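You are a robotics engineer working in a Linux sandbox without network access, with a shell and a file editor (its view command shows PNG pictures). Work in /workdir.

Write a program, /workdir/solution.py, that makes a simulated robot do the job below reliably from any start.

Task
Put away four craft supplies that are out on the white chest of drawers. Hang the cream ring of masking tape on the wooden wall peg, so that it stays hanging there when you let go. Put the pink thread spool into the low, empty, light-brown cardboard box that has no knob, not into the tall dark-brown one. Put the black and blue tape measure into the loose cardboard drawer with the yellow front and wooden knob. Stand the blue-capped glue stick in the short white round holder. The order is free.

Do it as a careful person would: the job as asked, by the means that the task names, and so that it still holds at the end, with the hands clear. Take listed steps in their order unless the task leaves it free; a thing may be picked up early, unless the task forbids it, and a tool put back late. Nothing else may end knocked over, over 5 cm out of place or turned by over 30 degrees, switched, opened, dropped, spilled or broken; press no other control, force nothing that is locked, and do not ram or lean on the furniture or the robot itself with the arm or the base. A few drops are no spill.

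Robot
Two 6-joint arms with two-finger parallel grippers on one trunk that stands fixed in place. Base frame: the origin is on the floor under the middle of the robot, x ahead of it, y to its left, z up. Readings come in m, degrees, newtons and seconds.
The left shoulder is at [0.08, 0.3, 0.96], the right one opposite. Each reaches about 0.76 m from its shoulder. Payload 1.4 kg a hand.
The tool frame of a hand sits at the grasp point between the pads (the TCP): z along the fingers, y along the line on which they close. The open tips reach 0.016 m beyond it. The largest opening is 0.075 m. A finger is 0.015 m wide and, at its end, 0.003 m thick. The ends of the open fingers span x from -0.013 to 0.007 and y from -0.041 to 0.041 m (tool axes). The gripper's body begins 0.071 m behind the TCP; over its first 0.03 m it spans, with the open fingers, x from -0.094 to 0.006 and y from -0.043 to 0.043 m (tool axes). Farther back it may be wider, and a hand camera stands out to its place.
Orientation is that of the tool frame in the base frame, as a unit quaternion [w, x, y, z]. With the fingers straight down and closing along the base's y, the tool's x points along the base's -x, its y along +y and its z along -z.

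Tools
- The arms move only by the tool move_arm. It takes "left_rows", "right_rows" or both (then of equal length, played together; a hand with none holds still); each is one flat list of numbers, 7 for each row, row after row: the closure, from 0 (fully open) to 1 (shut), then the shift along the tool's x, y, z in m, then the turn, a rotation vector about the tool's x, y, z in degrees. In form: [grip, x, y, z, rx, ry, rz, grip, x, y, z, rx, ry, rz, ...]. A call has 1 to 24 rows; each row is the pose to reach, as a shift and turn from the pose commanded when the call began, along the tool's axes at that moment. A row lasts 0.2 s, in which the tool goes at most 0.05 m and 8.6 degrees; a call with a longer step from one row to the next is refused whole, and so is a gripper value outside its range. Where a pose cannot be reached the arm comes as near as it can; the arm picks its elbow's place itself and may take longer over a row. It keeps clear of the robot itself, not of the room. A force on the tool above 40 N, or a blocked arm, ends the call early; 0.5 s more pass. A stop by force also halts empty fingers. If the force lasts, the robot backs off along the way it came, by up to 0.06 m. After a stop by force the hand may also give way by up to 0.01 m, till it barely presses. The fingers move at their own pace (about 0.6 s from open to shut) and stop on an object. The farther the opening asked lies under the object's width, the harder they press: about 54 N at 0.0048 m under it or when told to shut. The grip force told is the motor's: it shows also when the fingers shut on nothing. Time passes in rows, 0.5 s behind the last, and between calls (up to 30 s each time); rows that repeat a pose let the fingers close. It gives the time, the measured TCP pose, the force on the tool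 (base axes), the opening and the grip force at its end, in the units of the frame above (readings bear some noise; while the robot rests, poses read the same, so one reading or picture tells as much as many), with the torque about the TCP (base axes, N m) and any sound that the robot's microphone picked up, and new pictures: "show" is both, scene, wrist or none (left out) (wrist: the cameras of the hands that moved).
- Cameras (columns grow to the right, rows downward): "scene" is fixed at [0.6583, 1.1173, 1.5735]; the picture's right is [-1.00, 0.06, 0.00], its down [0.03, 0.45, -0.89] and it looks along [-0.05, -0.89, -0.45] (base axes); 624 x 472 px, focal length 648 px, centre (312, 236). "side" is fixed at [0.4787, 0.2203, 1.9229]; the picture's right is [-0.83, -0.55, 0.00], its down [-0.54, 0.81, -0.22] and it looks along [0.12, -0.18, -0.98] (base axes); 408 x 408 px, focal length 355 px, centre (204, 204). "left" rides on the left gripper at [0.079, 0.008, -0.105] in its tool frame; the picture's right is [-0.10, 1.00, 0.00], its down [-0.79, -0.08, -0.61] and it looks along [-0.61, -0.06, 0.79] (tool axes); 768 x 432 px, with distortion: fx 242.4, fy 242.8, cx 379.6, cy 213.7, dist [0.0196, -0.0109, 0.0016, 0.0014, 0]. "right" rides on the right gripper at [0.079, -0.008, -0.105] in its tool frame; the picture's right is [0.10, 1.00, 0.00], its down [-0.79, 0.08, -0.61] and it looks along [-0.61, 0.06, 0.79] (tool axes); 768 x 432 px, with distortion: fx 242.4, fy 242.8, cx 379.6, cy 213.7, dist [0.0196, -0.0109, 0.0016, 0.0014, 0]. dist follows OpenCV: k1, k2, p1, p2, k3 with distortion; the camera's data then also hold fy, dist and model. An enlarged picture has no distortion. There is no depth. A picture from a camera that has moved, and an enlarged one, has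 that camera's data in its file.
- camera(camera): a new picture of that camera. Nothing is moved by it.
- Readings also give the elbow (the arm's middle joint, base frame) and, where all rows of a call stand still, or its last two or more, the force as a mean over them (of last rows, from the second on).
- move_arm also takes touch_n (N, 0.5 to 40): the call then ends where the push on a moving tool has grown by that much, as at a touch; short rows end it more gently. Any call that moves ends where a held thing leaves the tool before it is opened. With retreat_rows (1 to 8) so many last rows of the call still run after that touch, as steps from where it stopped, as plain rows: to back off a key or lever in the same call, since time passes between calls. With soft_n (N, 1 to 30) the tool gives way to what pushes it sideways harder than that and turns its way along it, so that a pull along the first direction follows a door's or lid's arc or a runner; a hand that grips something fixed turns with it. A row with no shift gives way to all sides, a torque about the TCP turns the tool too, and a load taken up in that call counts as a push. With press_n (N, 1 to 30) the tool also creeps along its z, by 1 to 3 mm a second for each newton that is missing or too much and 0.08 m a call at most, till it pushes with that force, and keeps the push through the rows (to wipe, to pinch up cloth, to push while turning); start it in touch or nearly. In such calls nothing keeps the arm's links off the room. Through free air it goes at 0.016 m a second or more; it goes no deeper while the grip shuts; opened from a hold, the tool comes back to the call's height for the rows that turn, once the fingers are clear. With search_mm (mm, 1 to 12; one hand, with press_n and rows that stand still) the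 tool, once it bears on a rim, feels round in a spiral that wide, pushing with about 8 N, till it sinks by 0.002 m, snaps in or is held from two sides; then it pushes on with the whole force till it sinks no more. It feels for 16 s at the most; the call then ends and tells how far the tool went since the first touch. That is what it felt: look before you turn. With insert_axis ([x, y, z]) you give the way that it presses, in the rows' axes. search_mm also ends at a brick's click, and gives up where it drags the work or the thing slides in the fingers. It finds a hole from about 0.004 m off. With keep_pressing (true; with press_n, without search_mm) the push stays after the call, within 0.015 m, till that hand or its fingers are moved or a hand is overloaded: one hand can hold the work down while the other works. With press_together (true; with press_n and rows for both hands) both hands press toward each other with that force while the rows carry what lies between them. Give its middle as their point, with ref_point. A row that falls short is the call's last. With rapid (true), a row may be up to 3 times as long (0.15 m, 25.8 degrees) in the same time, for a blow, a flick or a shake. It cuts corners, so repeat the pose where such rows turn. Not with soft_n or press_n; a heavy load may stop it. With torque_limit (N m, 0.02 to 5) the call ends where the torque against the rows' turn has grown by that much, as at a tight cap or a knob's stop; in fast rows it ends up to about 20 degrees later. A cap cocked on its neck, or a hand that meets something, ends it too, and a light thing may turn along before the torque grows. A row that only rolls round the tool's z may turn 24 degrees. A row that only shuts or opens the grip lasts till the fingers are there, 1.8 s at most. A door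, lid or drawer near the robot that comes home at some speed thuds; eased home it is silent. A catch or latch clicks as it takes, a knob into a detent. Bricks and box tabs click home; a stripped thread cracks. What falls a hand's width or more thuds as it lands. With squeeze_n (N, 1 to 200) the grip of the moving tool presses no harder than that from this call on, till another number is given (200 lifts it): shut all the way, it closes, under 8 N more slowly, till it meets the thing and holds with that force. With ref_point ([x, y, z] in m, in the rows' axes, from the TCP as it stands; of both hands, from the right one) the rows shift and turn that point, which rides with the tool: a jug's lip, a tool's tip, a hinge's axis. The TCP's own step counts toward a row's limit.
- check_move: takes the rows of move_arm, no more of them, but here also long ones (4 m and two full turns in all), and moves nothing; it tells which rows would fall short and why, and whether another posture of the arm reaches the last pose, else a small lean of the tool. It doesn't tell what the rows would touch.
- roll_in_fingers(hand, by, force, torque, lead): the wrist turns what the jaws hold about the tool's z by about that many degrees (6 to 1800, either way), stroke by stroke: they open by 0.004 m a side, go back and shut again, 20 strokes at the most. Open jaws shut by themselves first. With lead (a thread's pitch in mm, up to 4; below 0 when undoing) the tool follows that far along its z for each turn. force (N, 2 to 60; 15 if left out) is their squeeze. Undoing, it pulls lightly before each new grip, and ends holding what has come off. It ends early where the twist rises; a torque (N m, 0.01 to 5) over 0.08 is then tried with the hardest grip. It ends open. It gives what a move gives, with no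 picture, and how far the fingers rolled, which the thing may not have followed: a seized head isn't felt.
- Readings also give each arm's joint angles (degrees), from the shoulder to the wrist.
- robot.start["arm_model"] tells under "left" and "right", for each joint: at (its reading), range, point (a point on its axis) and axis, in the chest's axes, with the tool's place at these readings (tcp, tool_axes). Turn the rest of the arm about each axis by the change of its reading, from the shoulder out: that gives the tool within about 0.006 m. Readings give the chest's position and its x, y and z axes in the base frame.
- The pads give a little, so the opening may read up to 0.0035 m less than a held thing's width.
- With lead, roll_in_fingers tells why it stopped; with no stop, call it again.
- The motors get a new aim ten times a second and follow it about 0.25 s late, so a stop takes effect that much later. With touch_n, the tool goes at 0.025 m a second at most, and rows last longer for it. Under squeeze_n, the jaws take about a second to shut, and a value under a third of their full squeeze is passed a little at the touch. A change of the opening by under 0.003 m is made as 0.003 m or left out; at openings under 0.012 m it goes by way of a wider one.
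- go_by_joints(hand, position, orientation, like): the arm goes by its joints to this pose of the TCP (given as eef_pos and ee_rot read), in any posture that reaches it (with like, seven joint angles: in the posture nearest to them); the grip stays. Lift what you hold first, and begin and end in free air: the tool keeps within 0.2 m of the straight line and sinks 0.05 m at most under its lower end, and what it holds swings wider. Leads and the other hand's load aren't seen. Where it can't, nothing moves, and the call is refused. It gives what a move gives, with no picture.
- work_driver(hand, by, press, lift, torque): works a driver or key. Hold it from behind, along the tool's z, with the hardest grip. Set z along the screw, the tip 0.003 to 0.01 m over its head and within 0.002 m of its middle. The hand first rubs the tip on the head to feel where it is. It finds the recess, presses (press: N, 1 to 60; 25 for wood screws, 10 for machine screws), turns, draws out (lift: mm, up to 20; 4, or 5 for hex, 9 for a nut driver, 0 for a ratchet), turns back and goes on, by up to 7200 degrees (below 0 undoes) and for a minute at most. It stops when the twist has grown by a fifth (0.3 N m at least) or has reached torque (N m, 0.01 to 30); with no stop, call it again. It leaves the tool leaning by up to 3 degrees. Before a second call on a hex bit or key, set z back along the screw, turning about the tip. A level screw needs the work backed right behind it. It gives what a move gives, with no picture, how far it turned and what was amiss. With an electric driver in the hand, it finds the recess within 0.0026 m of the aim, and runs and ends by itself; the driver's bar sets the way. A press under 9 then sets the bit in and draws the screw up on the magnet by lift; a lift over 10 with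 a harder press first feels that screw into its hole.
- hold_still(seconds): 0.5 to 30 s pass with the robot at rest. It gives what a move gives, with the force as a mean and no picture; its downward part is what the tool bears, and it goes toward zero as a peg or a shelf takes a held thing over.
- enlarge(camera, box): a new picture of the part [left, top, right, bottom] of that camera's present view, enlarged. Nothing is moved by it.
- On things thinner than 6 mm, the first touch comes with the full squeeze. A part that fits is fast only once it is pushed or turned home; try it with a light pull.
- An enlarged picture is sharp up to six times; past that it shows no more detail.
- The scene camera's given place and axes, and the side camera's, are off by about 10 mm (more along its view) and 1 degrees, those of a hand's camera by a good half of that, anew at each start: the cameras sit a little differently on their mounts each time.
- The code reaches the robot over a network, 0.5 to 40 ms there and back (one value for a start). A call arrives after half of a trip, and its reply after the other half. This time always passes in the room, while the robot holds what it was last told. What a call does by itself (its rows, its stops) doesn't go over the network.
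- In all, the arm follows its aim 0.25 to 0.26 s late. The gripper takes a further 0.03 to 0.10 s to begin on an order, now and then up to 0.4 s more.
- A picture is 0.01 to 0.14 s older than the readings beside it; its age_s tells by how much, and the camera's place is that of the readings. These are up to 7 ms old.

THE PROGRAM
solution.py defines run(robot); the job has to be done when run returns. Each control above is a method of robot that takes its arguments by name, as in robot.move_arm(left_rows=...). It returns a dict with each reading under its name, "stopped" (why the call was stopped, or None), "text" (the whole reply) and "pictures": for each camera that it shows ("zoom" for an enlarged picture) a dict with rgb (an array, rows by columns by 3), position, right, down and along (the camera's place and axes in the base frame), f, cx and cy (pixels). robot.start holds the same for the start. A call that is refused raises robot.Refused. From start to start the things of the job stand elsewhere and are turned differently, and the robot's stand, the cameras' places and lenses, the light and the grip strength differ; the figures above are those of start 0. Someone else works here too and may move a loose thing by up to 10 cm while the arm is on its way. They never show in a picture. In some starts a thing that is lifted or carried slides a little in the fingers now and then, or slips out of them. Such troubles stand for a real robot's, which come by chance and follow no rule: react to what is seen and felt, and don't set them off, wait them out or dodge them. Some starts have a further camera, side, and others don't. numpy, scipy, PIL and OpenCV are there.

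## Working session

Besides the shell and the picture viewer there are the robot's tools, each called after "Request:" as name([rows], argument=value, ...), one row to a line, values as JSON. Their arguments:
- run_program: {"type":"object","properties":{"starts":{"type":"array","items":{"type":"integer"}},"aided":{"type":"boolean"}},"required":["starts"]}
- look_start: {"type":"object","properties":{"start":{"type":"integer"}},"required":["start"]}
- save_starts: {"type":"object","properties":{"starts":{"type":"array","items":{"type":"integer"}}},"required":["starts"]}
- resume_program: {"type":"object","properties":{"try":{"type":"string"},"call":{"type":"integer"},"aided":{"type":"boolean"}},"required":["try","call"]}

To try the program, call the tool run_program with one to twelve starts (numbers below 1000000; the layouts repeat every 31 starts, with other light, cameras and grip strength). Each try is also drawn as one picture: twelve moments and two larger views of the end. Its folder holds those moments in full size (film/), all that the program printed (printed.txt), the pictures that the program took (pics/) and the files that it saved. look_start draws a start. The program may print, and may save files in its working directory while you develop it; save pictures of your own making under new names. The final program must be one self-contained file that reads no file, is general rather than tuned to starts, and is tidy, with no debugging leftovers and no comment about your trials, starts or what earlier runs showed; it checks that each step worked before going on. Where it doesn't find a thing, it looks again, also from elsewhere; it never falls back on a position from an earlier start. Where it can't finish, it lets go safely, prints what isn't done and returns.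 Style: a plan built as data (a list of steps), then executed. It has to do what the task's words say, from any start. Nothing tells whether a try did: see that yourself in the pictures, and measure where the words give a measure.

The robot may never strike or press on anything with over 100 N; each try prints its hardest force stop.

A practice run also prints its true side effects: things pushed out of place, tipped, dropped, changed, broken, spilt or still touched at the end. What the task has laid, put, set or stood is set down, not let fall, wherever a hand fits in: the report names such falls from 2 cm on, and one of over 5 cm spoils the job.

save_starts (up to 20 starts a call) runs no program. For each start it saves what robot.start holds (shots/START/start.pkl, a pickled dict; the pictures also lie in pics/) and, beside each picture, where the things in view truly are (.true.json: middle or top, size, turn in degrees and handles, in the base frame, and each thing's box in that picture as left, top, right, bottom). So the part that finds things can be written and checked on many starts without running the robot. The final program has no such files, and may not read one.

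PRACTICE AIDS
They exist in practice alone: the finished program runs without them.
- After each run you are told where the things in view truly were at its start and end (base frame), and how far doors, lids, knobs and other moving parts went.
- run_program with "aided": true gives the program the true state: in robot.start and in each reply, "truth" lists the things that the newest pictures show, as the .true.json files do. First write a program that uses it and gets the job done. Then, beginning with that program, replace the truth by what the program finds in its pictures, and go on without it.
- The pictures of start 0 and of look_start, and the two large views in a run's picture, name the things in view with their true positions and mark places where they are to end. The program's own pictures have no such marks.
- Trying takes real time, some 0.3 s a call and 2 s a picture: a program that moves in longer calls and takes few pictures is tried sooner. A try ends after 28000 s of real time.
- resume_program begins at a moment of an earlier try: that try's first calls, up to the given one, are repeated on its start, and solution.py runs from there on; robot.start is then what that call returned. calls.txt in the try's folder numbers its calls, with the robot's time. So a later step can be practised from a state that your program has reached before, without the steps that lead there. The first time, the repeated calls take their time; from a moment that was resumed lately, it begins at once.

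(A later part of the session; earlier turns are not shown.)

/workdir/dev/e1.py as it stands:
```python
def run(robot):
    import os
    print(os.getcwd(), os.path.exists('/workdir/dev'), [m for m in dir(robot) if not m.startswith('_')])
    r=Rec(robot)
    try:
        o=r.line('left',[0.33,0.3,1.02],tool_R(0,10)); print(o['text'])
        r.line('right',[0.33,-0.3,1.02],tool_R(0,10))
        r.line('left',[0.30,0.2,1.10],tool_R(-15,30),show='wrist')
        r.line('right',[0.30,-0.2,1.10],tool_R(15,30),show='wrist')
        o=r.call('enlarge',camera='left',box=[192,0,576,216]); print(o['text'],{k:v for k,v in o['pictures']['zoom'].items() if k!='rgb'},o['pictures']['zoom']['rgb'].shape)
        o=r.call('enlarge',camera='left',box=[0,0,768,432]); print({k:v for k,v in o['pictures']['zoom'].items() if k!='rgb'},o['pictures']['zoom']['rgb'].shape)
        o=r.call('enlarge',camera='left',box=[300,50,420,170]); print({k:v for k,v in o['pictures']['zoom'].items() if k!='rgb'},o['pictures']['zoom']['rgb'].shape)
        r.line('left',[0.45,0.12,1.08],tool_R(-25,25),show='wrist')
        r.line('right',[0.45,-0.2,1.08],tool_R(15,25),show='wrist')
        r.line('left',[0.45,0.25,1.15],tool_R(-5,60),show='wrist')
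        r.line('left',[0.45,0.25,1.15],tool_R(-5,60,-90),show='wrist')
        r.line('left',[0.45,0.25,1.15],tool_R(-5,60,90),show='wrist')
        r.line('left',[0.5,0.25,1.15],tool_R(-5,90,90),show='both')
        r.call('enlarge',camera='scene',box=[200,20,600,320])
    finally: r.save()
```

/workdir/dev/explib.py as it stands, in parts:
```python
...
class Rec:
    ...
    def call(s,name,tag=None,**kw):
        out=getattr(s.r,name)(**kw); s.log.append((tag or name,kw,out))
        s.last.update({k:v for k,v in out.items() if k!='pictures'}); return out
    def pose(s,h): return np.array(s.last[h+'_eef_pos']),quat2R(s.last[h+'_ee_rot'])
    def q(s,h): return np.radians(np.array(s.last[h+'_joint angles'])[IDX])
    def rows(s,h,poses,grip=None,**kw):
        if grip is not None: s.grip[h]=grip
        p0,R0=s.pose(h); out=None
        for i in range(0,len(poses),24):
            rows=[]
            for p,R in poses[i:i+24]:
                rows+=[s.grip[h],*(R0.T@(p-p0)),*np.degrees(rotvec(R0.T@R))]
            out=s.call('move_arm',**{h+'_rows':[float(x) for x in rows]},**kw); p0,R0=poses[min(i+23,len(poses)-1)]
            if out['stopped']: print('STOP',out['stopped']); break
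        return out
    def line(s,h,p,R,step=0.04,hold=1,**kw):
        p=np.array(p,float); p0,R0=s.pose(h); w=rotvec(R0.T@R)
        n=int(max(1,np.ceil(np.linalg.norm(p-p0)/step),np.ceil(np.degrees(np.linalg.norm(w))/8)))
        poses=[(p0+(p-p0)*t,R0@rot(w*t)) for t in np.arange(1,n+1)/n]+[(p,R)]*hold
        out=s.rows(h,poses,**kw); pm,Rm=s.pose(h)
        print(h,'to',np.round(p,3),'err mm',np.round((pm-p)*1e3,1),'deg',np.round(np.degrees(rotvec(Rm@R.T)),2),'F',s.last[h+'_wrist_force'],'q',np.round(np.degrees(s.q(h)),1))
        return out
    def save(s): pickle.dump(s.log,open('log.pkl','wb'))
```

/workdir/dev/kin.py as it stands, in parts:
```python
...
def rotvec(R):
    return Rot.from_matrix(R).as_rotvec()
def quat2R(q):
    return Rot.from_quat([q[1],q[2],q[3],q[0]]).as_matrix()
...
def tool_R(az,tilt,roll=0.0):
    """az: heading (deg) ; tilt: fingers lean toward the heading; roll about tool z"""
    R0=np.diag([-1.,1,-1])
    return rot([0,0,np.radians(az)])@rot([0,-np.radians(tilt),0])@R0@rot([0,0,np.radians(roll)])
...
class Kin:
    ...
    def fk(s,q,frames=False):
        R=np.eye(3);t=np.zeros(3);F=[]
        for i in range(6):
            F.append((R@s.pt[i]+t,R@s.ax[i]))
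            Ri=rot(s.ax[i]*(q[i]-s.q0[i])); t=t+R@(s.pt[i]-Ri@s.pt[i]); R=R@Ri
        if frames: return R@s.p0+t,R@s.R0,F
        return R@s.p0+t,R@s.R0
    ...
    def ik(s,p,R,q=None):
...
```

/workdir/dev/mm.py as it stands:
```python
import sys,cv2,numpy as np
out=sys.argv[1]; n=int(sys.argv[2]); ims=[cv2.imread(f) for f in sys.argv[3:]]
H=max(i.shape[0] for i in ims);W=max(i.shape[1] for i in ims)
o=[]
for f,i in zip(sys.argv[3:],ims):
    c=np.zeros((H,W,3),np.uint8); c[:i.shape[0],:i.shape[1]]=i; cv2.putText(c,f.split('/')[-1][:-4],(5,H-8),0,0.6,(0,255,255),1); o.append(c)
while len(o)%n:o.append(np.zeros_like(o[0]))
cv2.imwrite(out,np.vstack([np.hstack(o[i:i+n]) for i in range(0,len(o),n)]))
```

View /workdir/view/a.png

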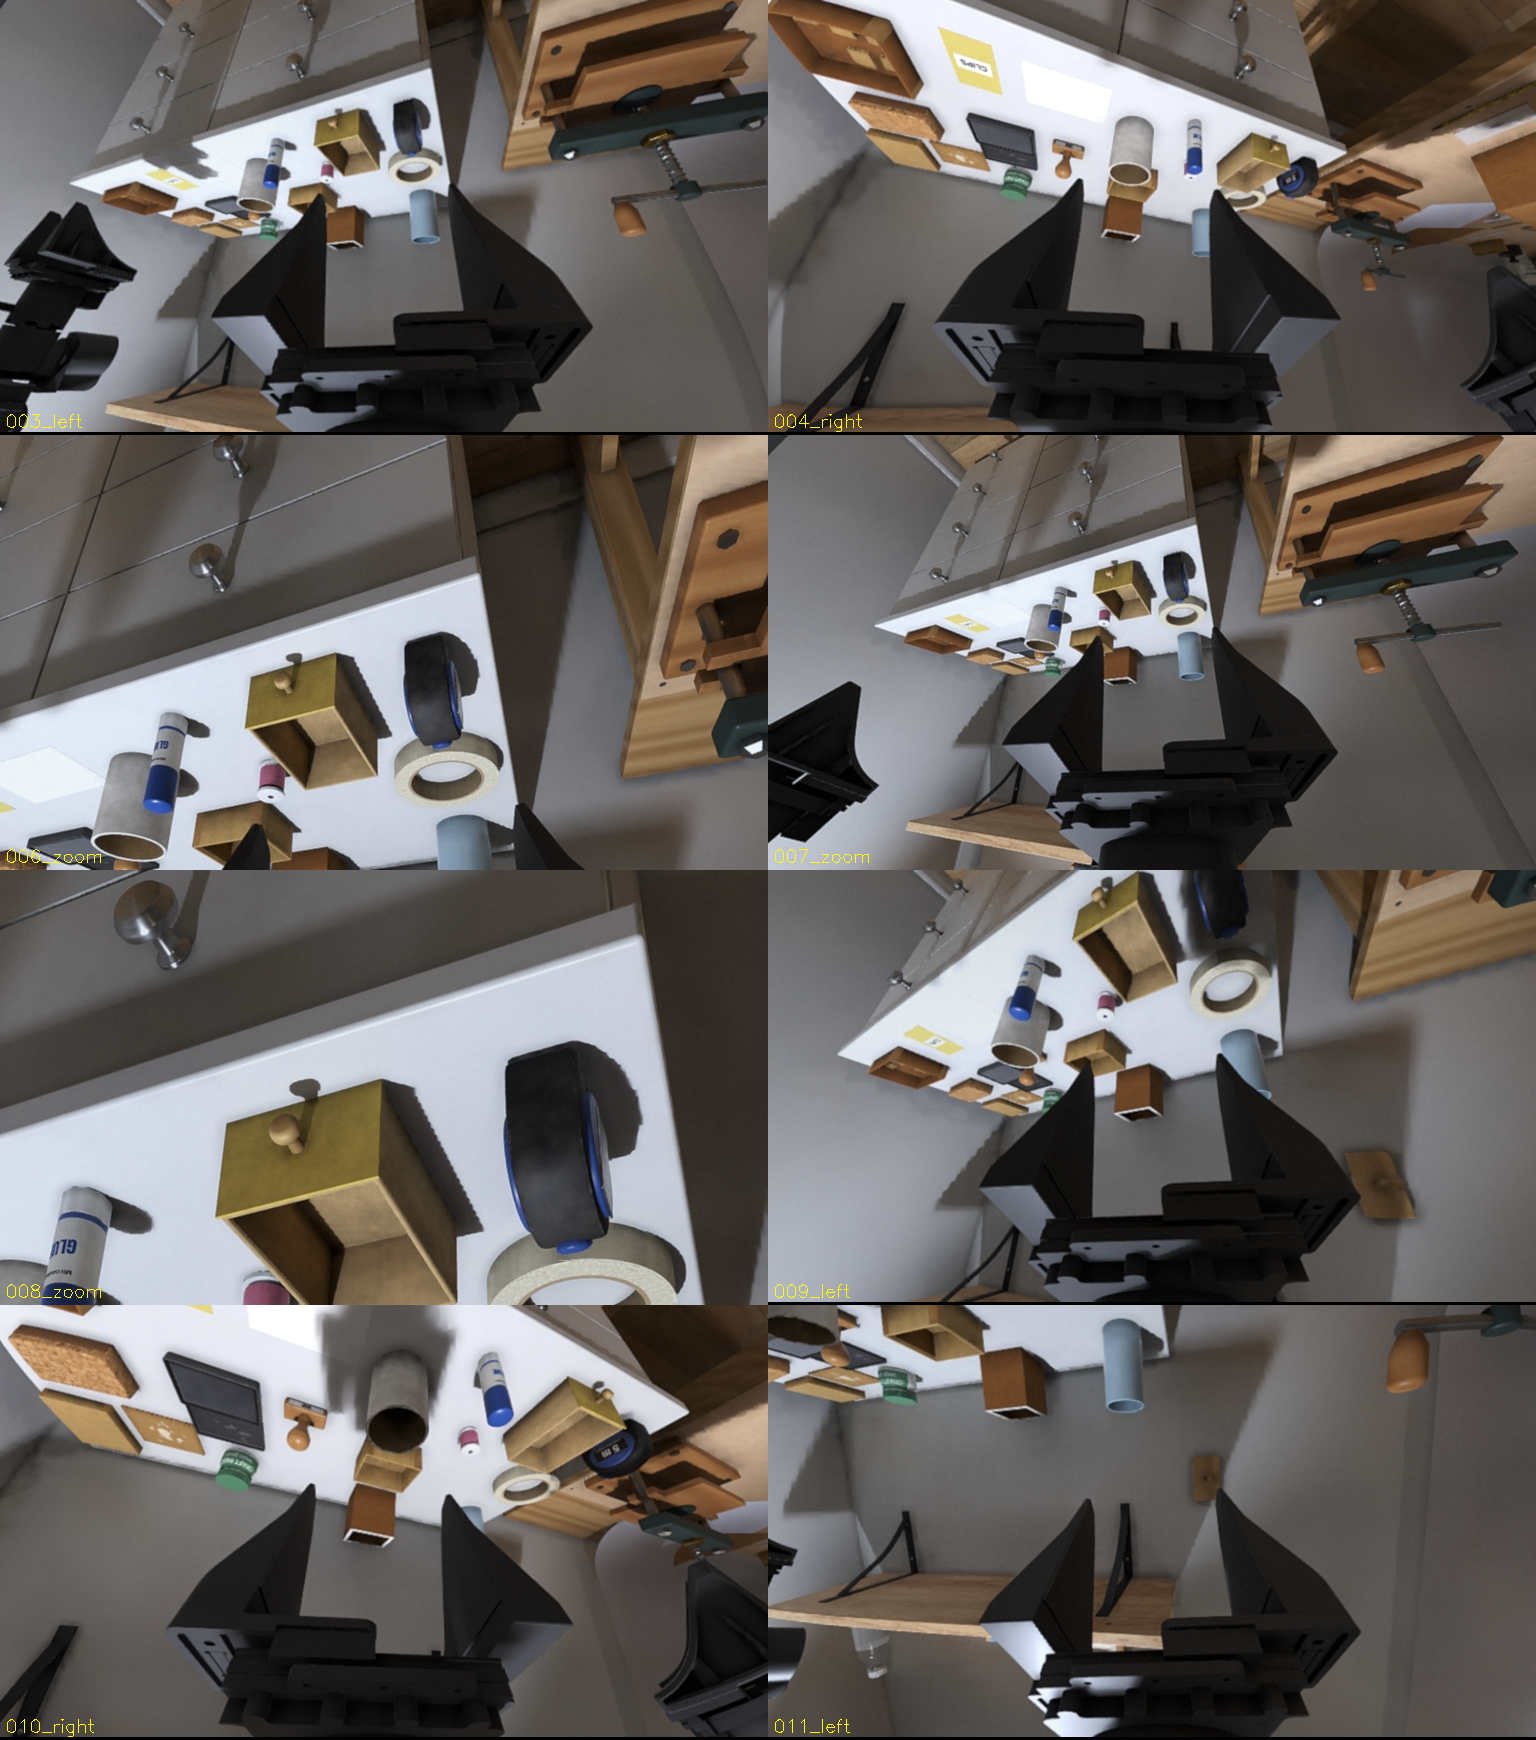

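```bash
cd /workdir; P=runs/003_start0/pics; python3 dev/mm.py view/a.png 2 $P/013_left.png $P/014_left.png $P/015_scene.png $P/016_zoom.png; python3 - <<'E'
import pickle
L=pickle.load(open('/workdir/runs/003_start0/log.pkl','rb'))
o=L[3][2]; print(list(o)); print(o['truth'] if not isinstance(o['truth'],dict) else {k:str(v)[:900] for k,v in o['truth'].items()})
E
```

```text
['stopped', 'text', 't', 'left_eef_pos', 'left_ee_rot', 'left_wrist_force', 'left_wrist_torque', 'left_grip_width', 'left_grasp_force', 'left_joint angles', 'left_elbow', 'right_eef_pos', 'right_ee_rot', 'right_wrist_force', 'right_wrist_torque', 'right_grip_width', 'right_grasp_force', 'right_joint angles', 'right_elbow', "left joints allow a turn about the tool's z of", 'chest position', 'chest axes', 'truth', 'pictures']
[{'name': 'masking tape', 'centre': [0.63, 0.16, 0.852], 'size': [0.112, 0.112, 0.025], 'yaw': -90.0, 'tilt': 0, 'foot_top_z': [0.84, 0.865]}, {'name': 'wall peg', 'top': [0.842, 0.305, 1.121], 'size': [0.012, 0.08], 'yaw': -90.0}, {'name': 'thread spool', 'centre': [0.57, -0.02, 0.86], 'size': [0.03, 0.03, 0.04], 'yaw': -90.0, 'tilt': 0, 'foot_top_z': [0.84, 0.88]}, {'name': 'brown cardboard box', 'centre': [0.67, -0.12, 0.865], 'size': [0.1, 0.08, 0.05], 'yaw': -90.0, 'tilt': 0, 'foot_top_z': [0.84, 0.89]}, {'name': 'tape measure', 'centre': [0.49, 0.179, 0.873], 'size': [0.072, 0.032, 0.067], 'yaw': 0.0, 'tilt': 1, 'foot_top_z': [0.84, 0.907]}, {'name': 'unfitted cardboard drawer', 'centre': [0.492, 0.07, 0.867], 'size': [0.08, 0.121, 0.055], 'yaw': -90.0, 'tilt': 0, 'foot_top_z': [0.84, 0.895]}, {'name': 'glue stick', 'centre': [0.47, -0.07, 0.888], 'size': [0.025, 0.024, 0.097], 'yaw': -90.0, 'tilt': 0, 'foot_top_z': [0.84, 0.937]}, {'name': 'short cardboard holder', 'top':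 [0.53, -0.16, 0.843], 'size': [0.06, 0.06], 'yaw': -90.0}, {'name': 'index card', 'centre': [0.5, -0.28, 0.84], 'size': [0.127, 0.076, 0.0], 'yaw': -88.0, 'tilt': 0, 'foot_top_z': [0.84, 0.84]}, {'name': 'sticky label', 'centre': [0.5, -0.41, 0.841], 'size': [0.045, 0.022, 0.0], 'yaw': -90.0, 'tilt': 0, 'foot_top_z': [0.84, 0.841]}, {'name': 'label backing card', 'centre': [0.5, -0.41, 0.84], 'size': [0.06, 0.085, 0.0], 'yaw': -90.0, 'tilt': 0, 'foot_top_z': [0.84, 0.84]}, {'name': 'short cardboard holder', 'centre': [0.53, -0.16, 0.887], 'size': [0.072, 0.072, 0.095], 'yaw': -90.0, 'tilt': 0, 'foot_top_z': [0.84, 0.935]}, {'name': 'cardboard offcut', 'centre': [0.499, -0.518, 0.846], 'size': [0.031, 0.032, 0.004], 'yaw': -88.0, 'tilt': 0, 'foot_top_z': [0.844, 0.848]}, {'name': 'rubber stamp', 'centre': [0.63, -0.27, 0.879], 'size': [0.062, 0.032, 0.078], 'yaw': -90.0, 'tilt': 0, 'foot_top_z': [0.84, 0.918], 'handles': [[0.63, -0.27, 0.901]]}, {'name': 'cardboard offcut', 'centre': [0.498, -0.56, 0.846], 'size': [0.029, 0.025, 0.004], 'yaw': -94.0, 'tilt': 0, 'foot_top_z': [0.844, 0.848]}, {'name': 'scrap tray', 'centre': [0.52, -0.56, 0.857], 'size': [0.13, 0.1, 0.035], 'yaw': -90.0, 'tilt': 0, 'foot_top_z': [0.84, 0.875]}]
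```

View /workdir/view/a.png

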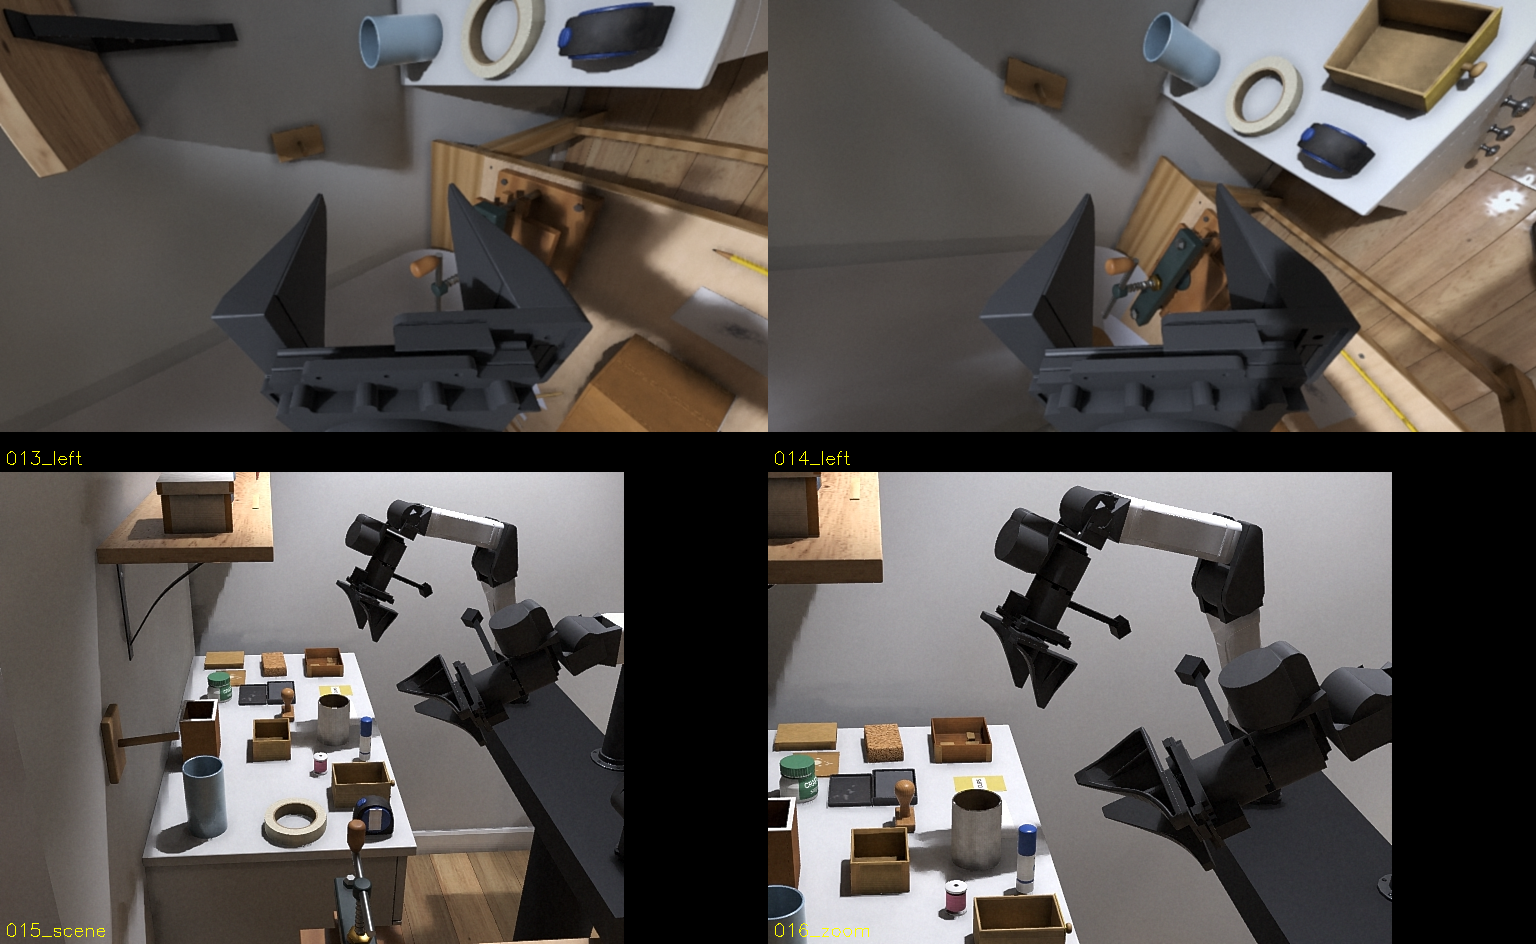

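```bash
cd /workdir; cat >> dev/explib.py <<'E'
def jmove(s,h,p,R,hold=1,**kw):
    K=s.K[h]; q0=s.q(h); q1,ok=K.ik(np.array(p,float),R)
    if not ok: print('UNREACHABLE',h,p); return None
    n=1
    while True:
        P=[K.fk(q0+(q1-q0)*t) for t in np.arange(0,n+1)/n]
        if all(np.linalg.norm(a[0]-b[0])<0.04 and np.degrees(np.linalg.norm(rotvec(a[1].T@b[1])))<7.5 for a,b in zip(P,P[1:])): break
        n+=1
    out=s.rows(h,P[1:]+[P[-1]]*hold,**kw); pm,Rm=s.pose(h)
    print(h,'to',np.round(p,3),'err mm',np.round((pm-p)*1e3,1),'deg',np.round(np.degrees(rotvec(Rm@R.T)),2))
    return out
Rec.jmove=jmove
def project(pic,X):
    X=np.atleast_2d(X)-pic['position']; c=np.stack([X@pic['right'],X@pic['down'],X@pic['along']],-1)
    x,y=c[:,0]/c[:,2],c[:,1]/c[:,2]
    if 'dist' in pic:
        k1,k2,p1,p2,k3=pic['dist']; r2=x*x+y*y; g=1+r2*(k1+r2*(k2+r2*k3))
        x,y=x*g+2*p1*x*y+p2*(r2+2*x*x),y*g+p1*(r2+2*y*y)+2*p2*x*y
    return np.stack([pic['f']*x+pic['cx'],pic.get('fy',pic['f'])*y+pic['cy']],-1)
def zoom(s,cam,pic,X,half,tag=None):
    u,v=project(pic,np.array(X))[0]; H,W=pic['rgb'].shape[:2]; hw,hh=half,half*H/W
    u=np.clip(u,hw,W-hw); v=np.clip(v,hh,H-hh)
    return s.call('enlarge',tag=tag,camera=cam,box=[int(u-hw),int(v-hh),int(u+hw),int(v+hh)])
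Rec.zoom=zoom
E
cat > dev/e2.py <<'E'
def run(robot):
    r=Rec(robot)
    try:
        sc=robot.start['pictures']['scene']
        r.line('left',[0.33,0.3,1.02],tool_R(0,10))
        r.line('right',[0.28,-0.35,1.02],tool_R(0,10))
        p=np.array([0.50,0.2,1.17]); u=p-sc['position']; u/=np.linalg.norm(u)
        z=np.array([1,0,-0.35]); z-=u*(z@u); z/=np.linalg.norm(z)
        for name,R in (('y',np.c_[np.cross(-u,z),-u,z]),('x',np.c_[u,np.cross(z,u),z])):
            for g in (0.0,1.0):
                r.jmove('left',p,R,grip=g,hold=3)
                r.zoom('scene',sc,p-0.09*z,115,tag='g'+name)
                r.zoom('scene',sc,p-0.03*z,55,tag='g'+name)
        r.jmove('left',[0.45,0.25,1.1],tool_R(0,30),grip=1.0,show='wrist')
        r.call('enlarge',camera='left',box=[300,150,460,240])
        r.jmove('left',[0.45,0.25,1.1],tool_R(0,30),grip=0.5,hold=3,show='wrist')
        r.call('enlarge',camera='left',box=[300,150,460,240])
        r.jmove('left',[0.45,0.25,1.1],tool_R(0,30),grip=0.0,hold=3,show='wrist')
        r.call('enlarge',camera='left',box=[300,150,460,240])
        for X in ([0.842,0.305,1.121],[0.49,0.179,0.873],[0.492,0.07,0.867],[0.52,-0.08,0.88]):
            r.zoom('scene',sc,X,52)
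    finally: r.save()
E
cat dev/kin.py dev/explib.py dev/e2.py > solution.py
```

```text
(no output)
```

Request:
run_program(starts=[0])

```text
start 0: the program ran to its end; ended at 19 s after 24 calls; force stops 0; side effects: none; picture: runs/004_start0/film.png
truly, at the start (base frame, m): masking tape middle [0.63, 0.16, 0.852], turned -90.0 degrees; wall peg top [0.842, 0.305, 1.121], turned -90.0 degrees; thread spool middle [0.57, -0.02, 0.86], turned -90.0 degrees; brown cardboard box middle [0.67, -0.12, 0.865], turned -90.0 degrees; tape measure middle [0.49, 0.179, 0.873], turned 0.0 degrees; unfitted cardboard drawer middle [0.492, 0.07, 0.867], turned -90.0 degrees; glue stick middle [0.47, -0.07, 0.888], turned -90.0 degrees; short cardboard holder top [0.53, -0.16, 0.843], turned -90.0 degrees; index card middle [0.5, -0.28, 0.84], turned -88.0 degrees; sticky label middle [0.5, -0.41, 0.841], turned -90.0 degrees; label backing card middle [0.5, -0.41, 0.84], turned -90.0 degrees; short cardboard holder middle [0.53, -0.16, 0.887], turned -90.0 degrees; pencil middle [0.27, 0.418, 0.764], turned -4.0 degrees; rubber stamp middle [0.63, -0.27, 0.879], turned -90.0 degrees; cardboard offcut middle [0.499, -0.518, 0.846], turned -88.0 degrees; pencilled card middle [0.3, 0.505, 0.761], turned -4.0 degrees
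truly, at the end (base frame, m): masking tape middle [0.63, 0.16, 0.852], turned -90.0 degrees; wall peg top [0.842, 0.305, 1.121], turned -90.0 degrees; thread spool middle [0.57, -0.02, 0.86], turned -90.0 degrees; brown cardboard box middle [0.67, -0.12, 0.865], turned -90.0 degrees; tape measure middle [0.49, 0.179, 0.873], turned 0.0 degrees; unfitted cardboard drawer middle [0.492, 0.07, 0.867], turned -90.0 degrees; glue stick middle [0.47, -0.07, 0.888], turned -90.0 degrees; short cardboard holder top [0.53, -0.16, 0.843], turned -90.0 degrees; press screw handle middle [0.56, 0.489, 0.998], turned to 0.0 degrees (shut 0.0, open 2520.0); sticky label middle [0.5, -0.41, 0.841], turned -90.0 degrees; label backing card middle [0.5, -0.41, 0.84], turned -90.0 degrees; index card middle [0.5, -0.28, 0.84], turned -88.0 degrees; cardboard offcut middle [0.499, -0.518, 0.846], turned -88.0 degrees; short cardboard holder middle [0.53, -0.16, 0.887], turned -90.0 degrees; cardboard offcut middle [0.498, -0.56, 0.846], turned -94.0 degrees; scrap tray middle [0.52, -0.56, 0.857], turned -90.0 degrees
truly, parts that move: press screw handle turns from 0 (shut) to 2520 (open) degrees: 0 at the start, 0 to 0 on the way, 0 at the end
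left to [0.33 0.3  1.02] err mm [-0.3  0.2 -3.2] deg [-0.22  0.82 -0.13] F [1.2, 0.4, -2.3] q [-0.1  1.2 94.1 75.5 89.8 -0.2]
right to [ 0.28 -0.35  1.02] err mm [ 0.1  0.3 -3.8] deg [-0.32  0.82 -0.26] F [0.5, 0.5, -0.3] q [-11.7  -8.5 103.2  76.2  88.4 -11.3]
left to [0.5  0.2  1.17] err mm [-0.7 -0.1 -4.2] deg [0.19 0.52 0.05]
left to [0.5  0.2  1.17] err mm [ 0.1 -0.2  3.3] deg [-0.03 -0.4   0.05]
left to [0.5  0.2  1.17] err mm [ 0.  -0.2  3.5] deg [ 0.66 -0.53  0.04]
left to [0.5  0.2  1.17] err mm [-0.1 -0.2  1.2] deg [-0.14 -0.16  0.14]
left to [0.45 0.25 1.1 ] err mm [-2.  -0.6  2.4] deg [-0.52 -0.49 -0.26]
left to [0.45 0.25 1.1 ] err mm [-0.3  0.  -0.5] deg [ 0.   -0.02  0.  ]
left to [0.45 0.25 1.1 ] err mm [0.4 0.  0.6] deg [-0.11  0.09 -0.03]
```

```bash
cd /workdir; cat > /tmp/t.py <<'E'
import sys,pickle,cv2; sys.path.insert(0,'/workdir/dev')
exec(open('/workdir/dev/kin.py').read()); exec(open('/workdir/dev/explib.py').read())
L=pickle.load(open('/workdir/runs/004_start0/log.pkl','rb'))
ims=[]
for i,(tag,kw,o) in enumerate(L):
    if tag=='move_arm': last=o
    if tag in('gx','gy'):
        pic=o['pictures']['zoom']; p=np.array(last['left_eef_pos']); R=quat2R(last['left_ee_rot'])
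        big=pic['f']<2500
        # rectify to tool plane, 1 px = 0.5 mm (0.25 when close)
        s=0.0005 if big else 0.00025
        zz,aa=np.meshgrid((np.arange(620)-500)*s,(np.arange(480)-240)*s)
        ax=0 if tag=='gy' else 1
        X=p+zz[...,None]*R[:,2]+aa[...,None]*R[:,ax]
        uv=project(pic,X.reshape(-1,3)).reshape(480,620,2).astype(np.float32)
        im=cv2.remap(pic['rgb'][:,:,::-1],uv[...,0],uv[...,1],1); im=(255*(im/255.)**0.6).astype(np.uint8)
        st=int(0.02/s)
        for x in range(500%st,620,st): cv2.line(im,(x,0),(x,8),(0,0,255),1); cv2.putText(im,str(round((x-500)*s*1e3)),(x-12,20),0,0.35,(0,0,255),1); im[::4,x]=(0,255,0)
        for y in range(240%st,480,st): cv2.putText(im,str(round((y-240)*s*1e3)),(0,y),0,0.35,(0,0,255),1); im[y,::4]=(0,255,0)
        ims.append(im)
cv2.imwrite('/workdir/view/a.png',np.vstack([np.hstack([ims[0],ims[1],ims[3]]),np.hstack([ims[4],ims[5],ims[7]])]))
E
python3 /tmp/t.py; P=runs/004_start0/pics; python3 dev/mm.py view/b.png 3 $(ls $P/*zoom.png | tail -7 | grep -v xx | sed 2d)
```

```text
(no output)
```

View /workdir/view/a.png

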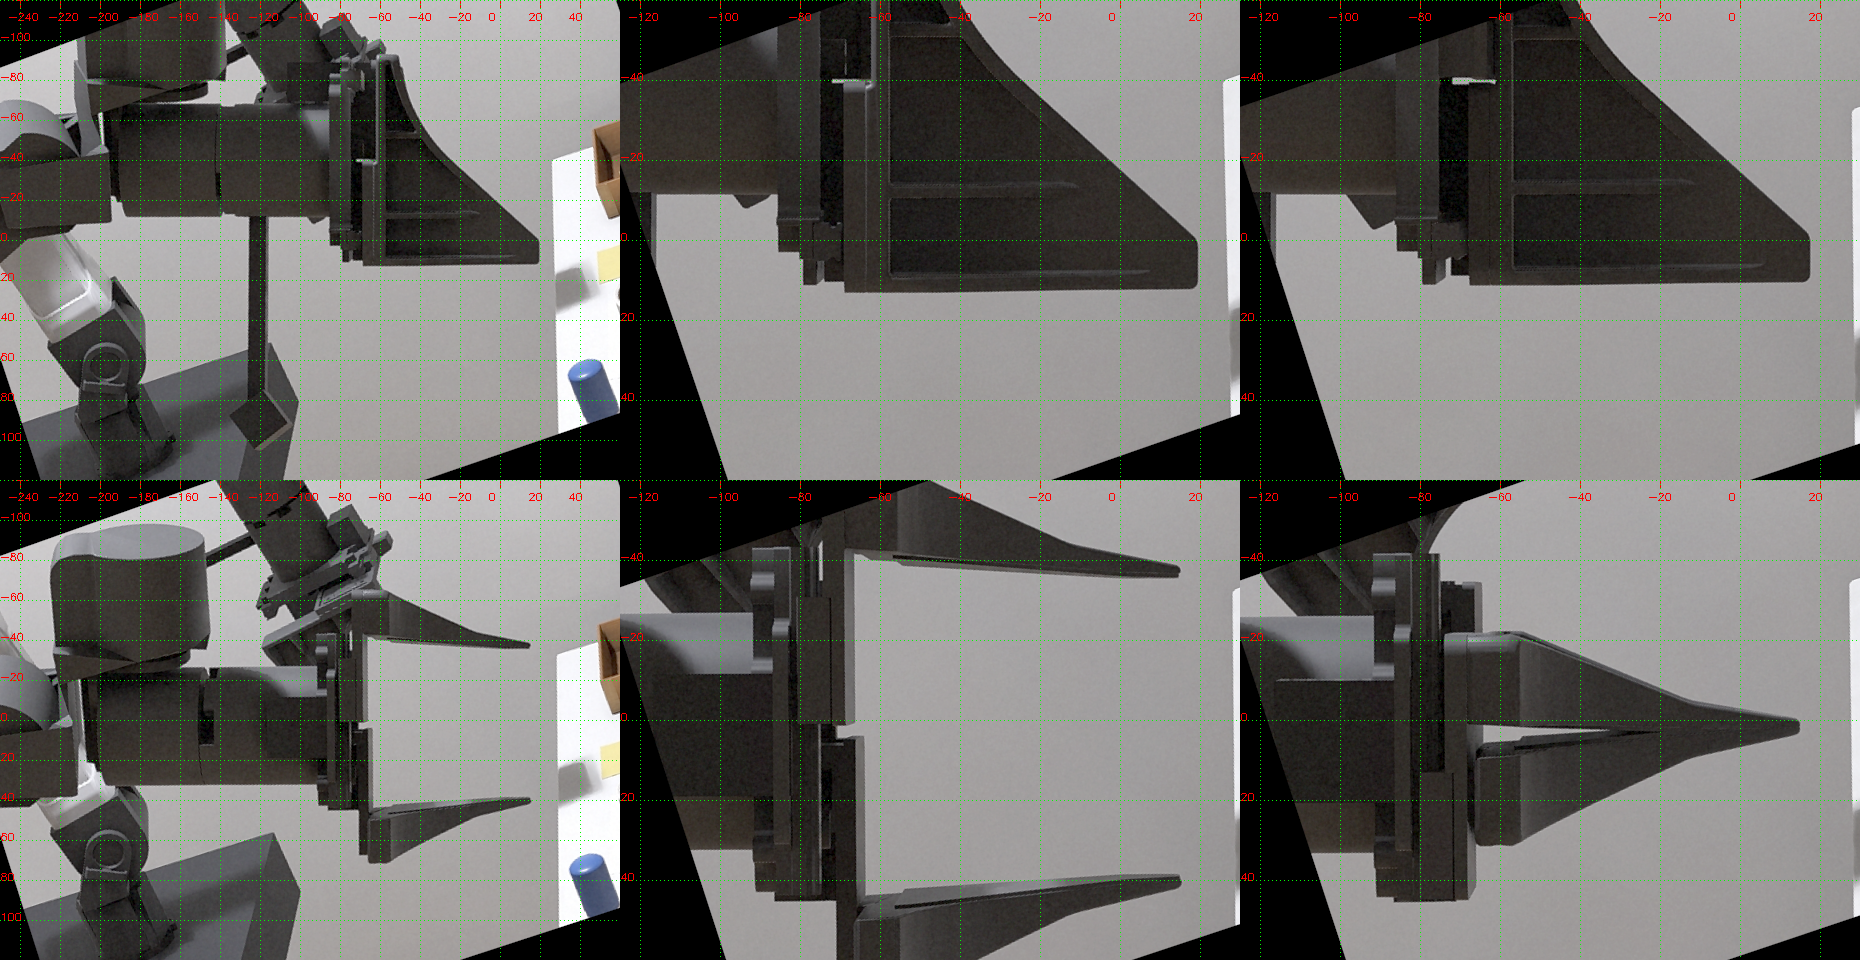

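View /workdir/view/b.png

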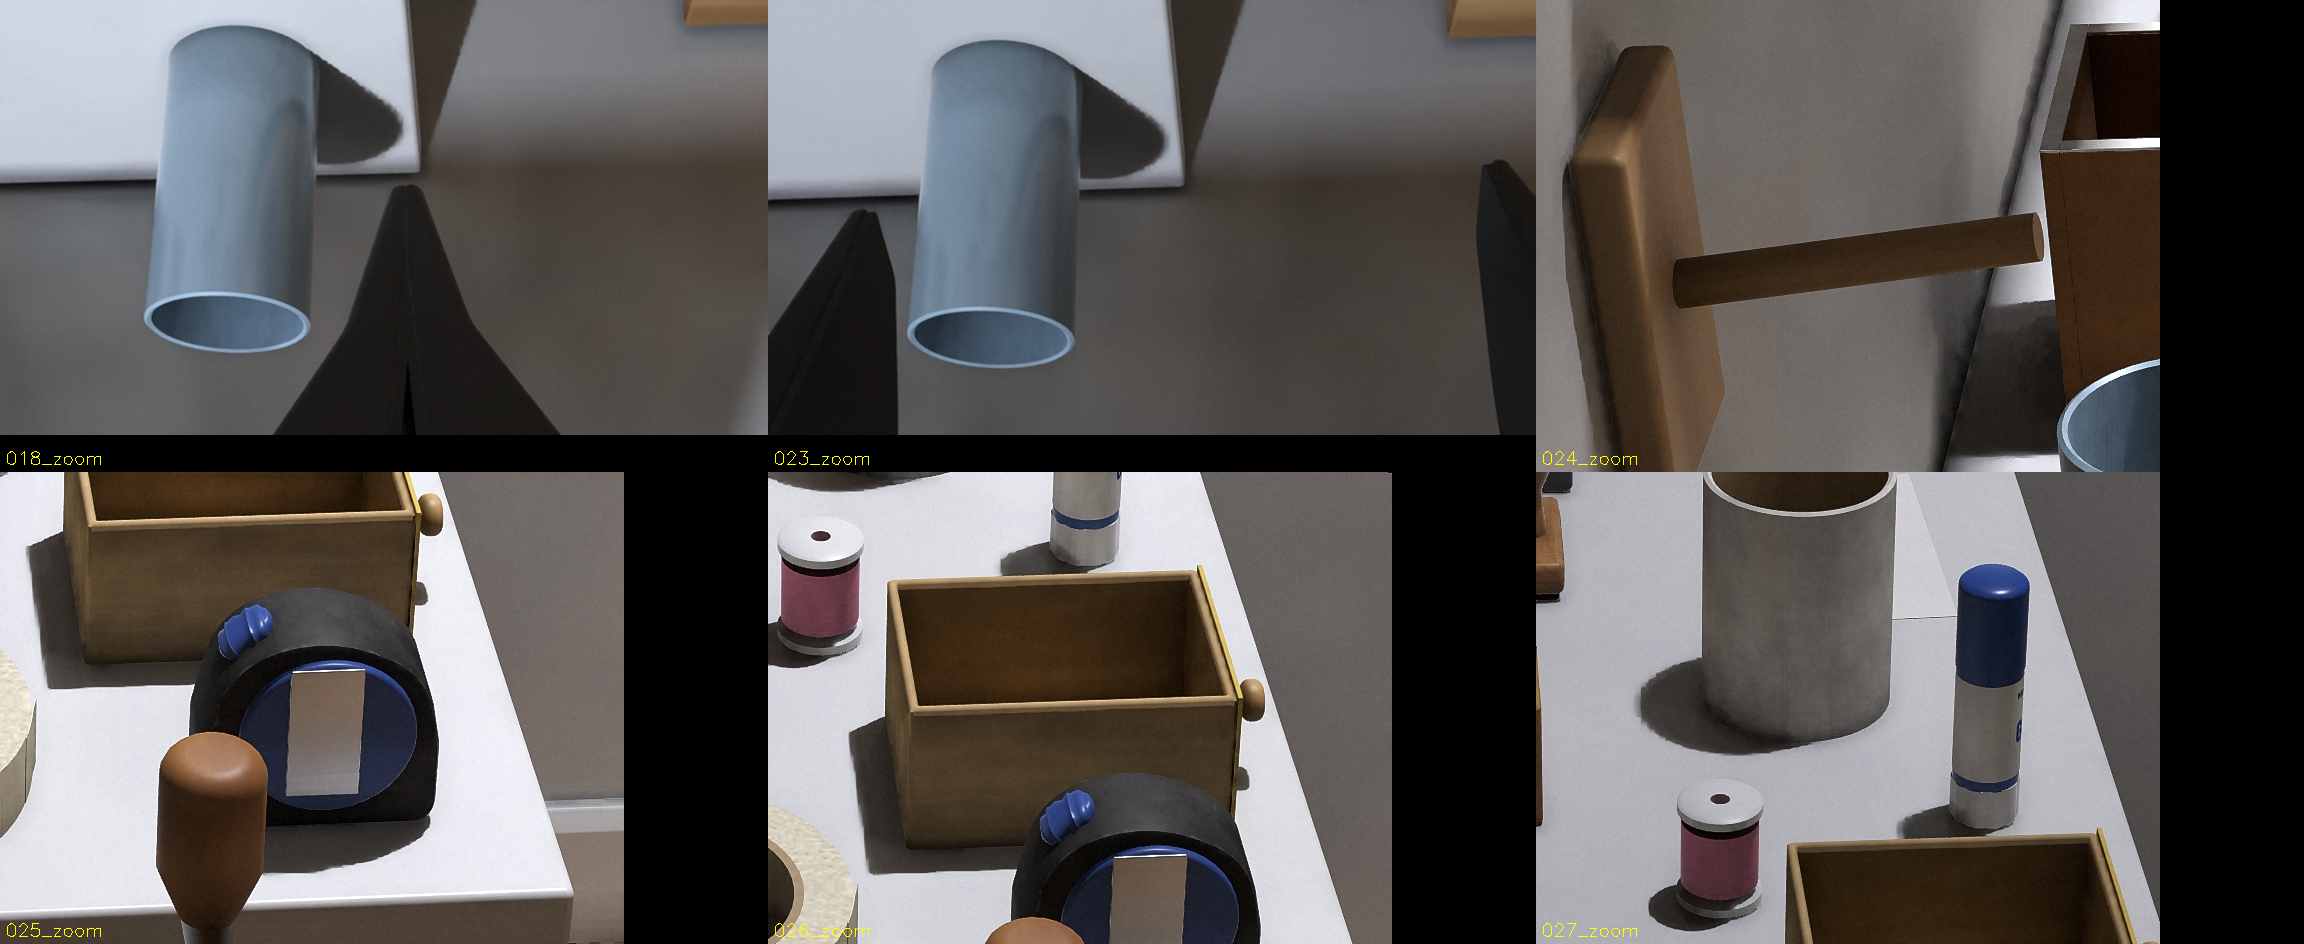

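```bash
cd /workdir; cat > /tmp/t.py <<'E'
import sys,pickle,cv2,itertools; sys.path.insert(0,'/workdir/dev')
from kin import *
np.set_printoptions(precision=3,suppress=True,linewidth=150)
d=pickle.load(open('/workdir/shots/0/start.pkl','rb'))
rng=np.random.default_rng(0)
mask=np.ones((432,768),np.uint8)
cv2.fillPoly(mask,[np.array([[320,180],[200,315],[260,432],[560,432],[605,325],[455,172],[440,190],[450,305],[335,305],[335,195]])],0)
G=np.array([[x,y,0.86] for x in np.linspace(0.33,0.75,12) for y in np.linspace(-0.3,0.27,14)])
for side in('left','right'):
    K=Kin(d,side); pic=d['pictures'][side]
    Rc=K.R0.T@np.c_[pic['right'],pic['down'],pic['along']]; pc=K.R0.T@(pic['position']-K.p0)
    res=[]
    for _ in range(40000):
        q=rng.uniform(np.radians([-10,-50,35,20,40,-112]),np.radians([70,50,130,84,140,112]))
        p,R=K.fk(q)
        if p[2]<1.05 or p[0]>0.55 or p[0]<0.2 or abs(p[1])<0.03 or (p[1]>0)!=(side=='left'): continue
        c=p+R@pc; C=R@Rc
        if c[2]<1.1: continue
        X=(G-c)@C; uv=X[:,:2]/X[:,2:]*242+[380,214]
        ok=(X[:,2]>0)&(uv[:,0]>15)&(uv[:,0]<752)&(uv[:,1]>15)&(uv[:,1]<416)
        ok[ok]=mask[uv[ok,1].astype(int),uv[ok,0].astype(int)]>0
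        st=(c[2]-0.86)/np.linalg.norm(G-c,axis=1)
        res.append(((ok*st).mean(),ok.mean(),p,c,np.degrees(q)))
    res.sort(key=lambda r:-r[0])
    for r in res[:6]: print(side,*[np.round(x,2) for x in r])
    res.sort(key=lambda r:-r[0]-r[1])
    for r in res[:4]: print(side,'cov',*[np.round(x,2) for x in r])
E
python3 /tmp/t.py
```

```text
left 0.8 0.96 [0.31 0.07 1.27] [0.28 0.12 1.39] [  65.14   -4.24   63.67   79.06  125.18 -109.01]
left 0.76 0.93 [0.37 0.16 1.29] [0.34 0.23 1.4 ] [  38.75   -2.68   52.28   82.32  106.6  -109.67]
left 0.73 0.92 [0.34 0.1  1.24] [0.3  0.18 1.34] [ 57.15 -10.    78.07  66.63 122.87 -95.67]
left 0.72 0.89 [0.29 0.13 1.35] [0.25 0.23 1.43] [  57.2   -22.13   69.53   65.53  111.37 -110.57]
left 0.72 0.9 [0.29 0.09 1.25] [0.27 0.17 1.35] [  63.92  -20.87   85.99   62.36  118.28 -105.21]
left 0.71 0.89 [0.36 0.13 1.24] [0.34 0.22 1.34] [  40.65  -17.75   84.17   60.73   99.49 -110.78]
left cov 0.8 0.96 [0.31 0.07 1.27] [0.28 0.12 1.39] [  65.14   -4.24   63.67   79.06  125.18 -109.01]
left cov 0.76 0.93 [0.37 0.16 1.29] [0.34 0.23 1.4 ] [  38.75   -2.68   52.28   82.32  106.6  -109.67]
left cov 0.71 0.95 [0.26 0.17 1.25] [0.22 0.24 1.36] [  69.17  -33.16   94.61   68.94  132.95 -104.64]
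left cov 0.73 0.92 [0.34 0.1  1.24] [0.3  0.18 1.34] [ 57.15 -10.    78.07  66.63 122.87 -95.67]
right 0.78 0.93 [ 0.34 -0.05  1.26] [ 0.3  -0.12  1.37] [  62.19   -4.7    71.31   65.16  123.92 -105.94]
right 0.77 0.93 [ 0.32 -0.15  1.29] [ 0.3  -0.23  1.4 ] [  47.22  -11.26   60.63   81.31  107.68 -108.35]
right 0.75 0.95 [ 0.3  -0.13  1.26] [ 0.27 -0.21  1.36] [  58.45  -23.09   84.71   66.02  118.88 -106.39]
right 0.75 0.89 [ 0.35 -0.1   1.25] [ 0.34 -0.16  1.37] [  51.77   -0.07   58.13   82.12  114.63 -104.23]
right 0.75 0.92 [ 0.32 -0.05  1.24] [ 0.28 -0.12  1.35] [ 67.63  -1.5   70.54  72.53 132.66 -92.47]
right 0.74 0.87 [ 0.31 -0.07  1.26] [ 0.3  -0.13  1.38] [  61.67   -3.51   59.65   81.96  114.11 -107.47]
right cov 0.78 0.93 [ 0.34 -0.05  1.26] [ 0.3  -0.12  1.37] [  62.19   -4.7    71.31   65.16  123.92 -105.94]
right cov 0.77 0.93 [ 0.32 -0.15  1.29] [ 0.3  -0.23  1.4 ] [  47.22  -11.26   60.63   81.31  107.68 -108.35]
right cov 0.75 0.95 [ 0.3  -0.13  1.26] [ 0.27 -0.21  1.36] [  58.45  -23.09   84.71   66.02  118.88 -106.39]
right cov 0.75 0.92 [ 0.32 -0.05  1.24] [ 0.28 -0.12  1.35] [ 67.63  -1.5   70.54  72.53 132.66 -92.47]
```

```bash
cd /workdir; cat >> dev/explib.py <<'E'
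def qmove(s,h,q1,hold=2,**kw):
    p,R=s.K[h].fk(np.radians(q1)); K=s.K[h]; q0=s.q(h); q1=np.radians(q1); n=1
    while True:
        P=[K.fk(q0+(q1-q0)*t) for t in np.arange(0,n+1)/n]
        if all(np.linalg.norm(a[0]-b[0])<0.04 and np.degrees(np.linalg.norm(rotvec(a[1].T@b[1])))<7.5 for a,b in zip(P,P[1:])): break
        n+=1
    return s.rows(h,P[1:]+[P[-1]]*hold,**kw)
Rec.qmove=qmove
E
cat > dev/e3.py <<'E'
def run(robot):
    r=Rec(robot)
    T={t['name']:np.array(t.get('centre',t.get('top'))) for t in robot.start['truth']}
    o=T['wall peg']-[0.792,0.255,1.121]
    try:
        for h,s in(('left',1),('right',-1)):
            p=r.pose(h)[0]; r.line(h,[min(p[0],0.36),p[1],1.02],tool_R(0,10)); r.qmove(h,[0,-25,105,70,90,0])
        for h,s in(('left',1),('right',-1)):
            def shot(tag): r.call('camera',tag=tag,camera=h)
            for q in ([25,-15,91,74,95,8],[45,-15,70,70,110,-60],[62,-8,68,76,122,-105],[38,-3,54,80,106,-105],[10,-20,80,75,80,0]):
                r.qmove(h,q); shot('survey')
            r.qmove(h,[15,-15,91,70,90,0])
            if h=='left': L=[([0.42,0.14,1.04],-20,15),([0.44,0.13,0.99],0,20),([0.46,0.05,1.02],-70,20),([0.52,0.11,1.02],-20,30),([0.54,0.12,1.03],-55,35),([0.50,0.15,1.12],5,70),([0.66,0.2,1.10],0,82)]
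            else: L=[([0.40,-0.15,1.06],20,20),([0.45,-0.2,1.06],-10,25),([0.50,-0.08,1.04],60,25),([0.56,-0.16,1.07],15,42),([0.56,-0.14,1.06],45,40),([0.42,-0.12,1.06],10,30)]
            for p,az,tl in L:
                if r.jmove(h,np.array(p)+o,tool_R(az,tl),hold=2): shot('near')
            if h=='left': r.zoom(h,r.log[-1][2]['pictures'][h],T['wall peg'],130,tag='peg'); r.jmove(h,[0.45,0.2,1.15],tool_R(0,60))
            r.qmove(h,[0,-25,105,70,90,0])
    finally: r.save()
E
cat dev/kin.py dev/explib.py dev/e3.py > solution.py
```

```text
(no output)
```

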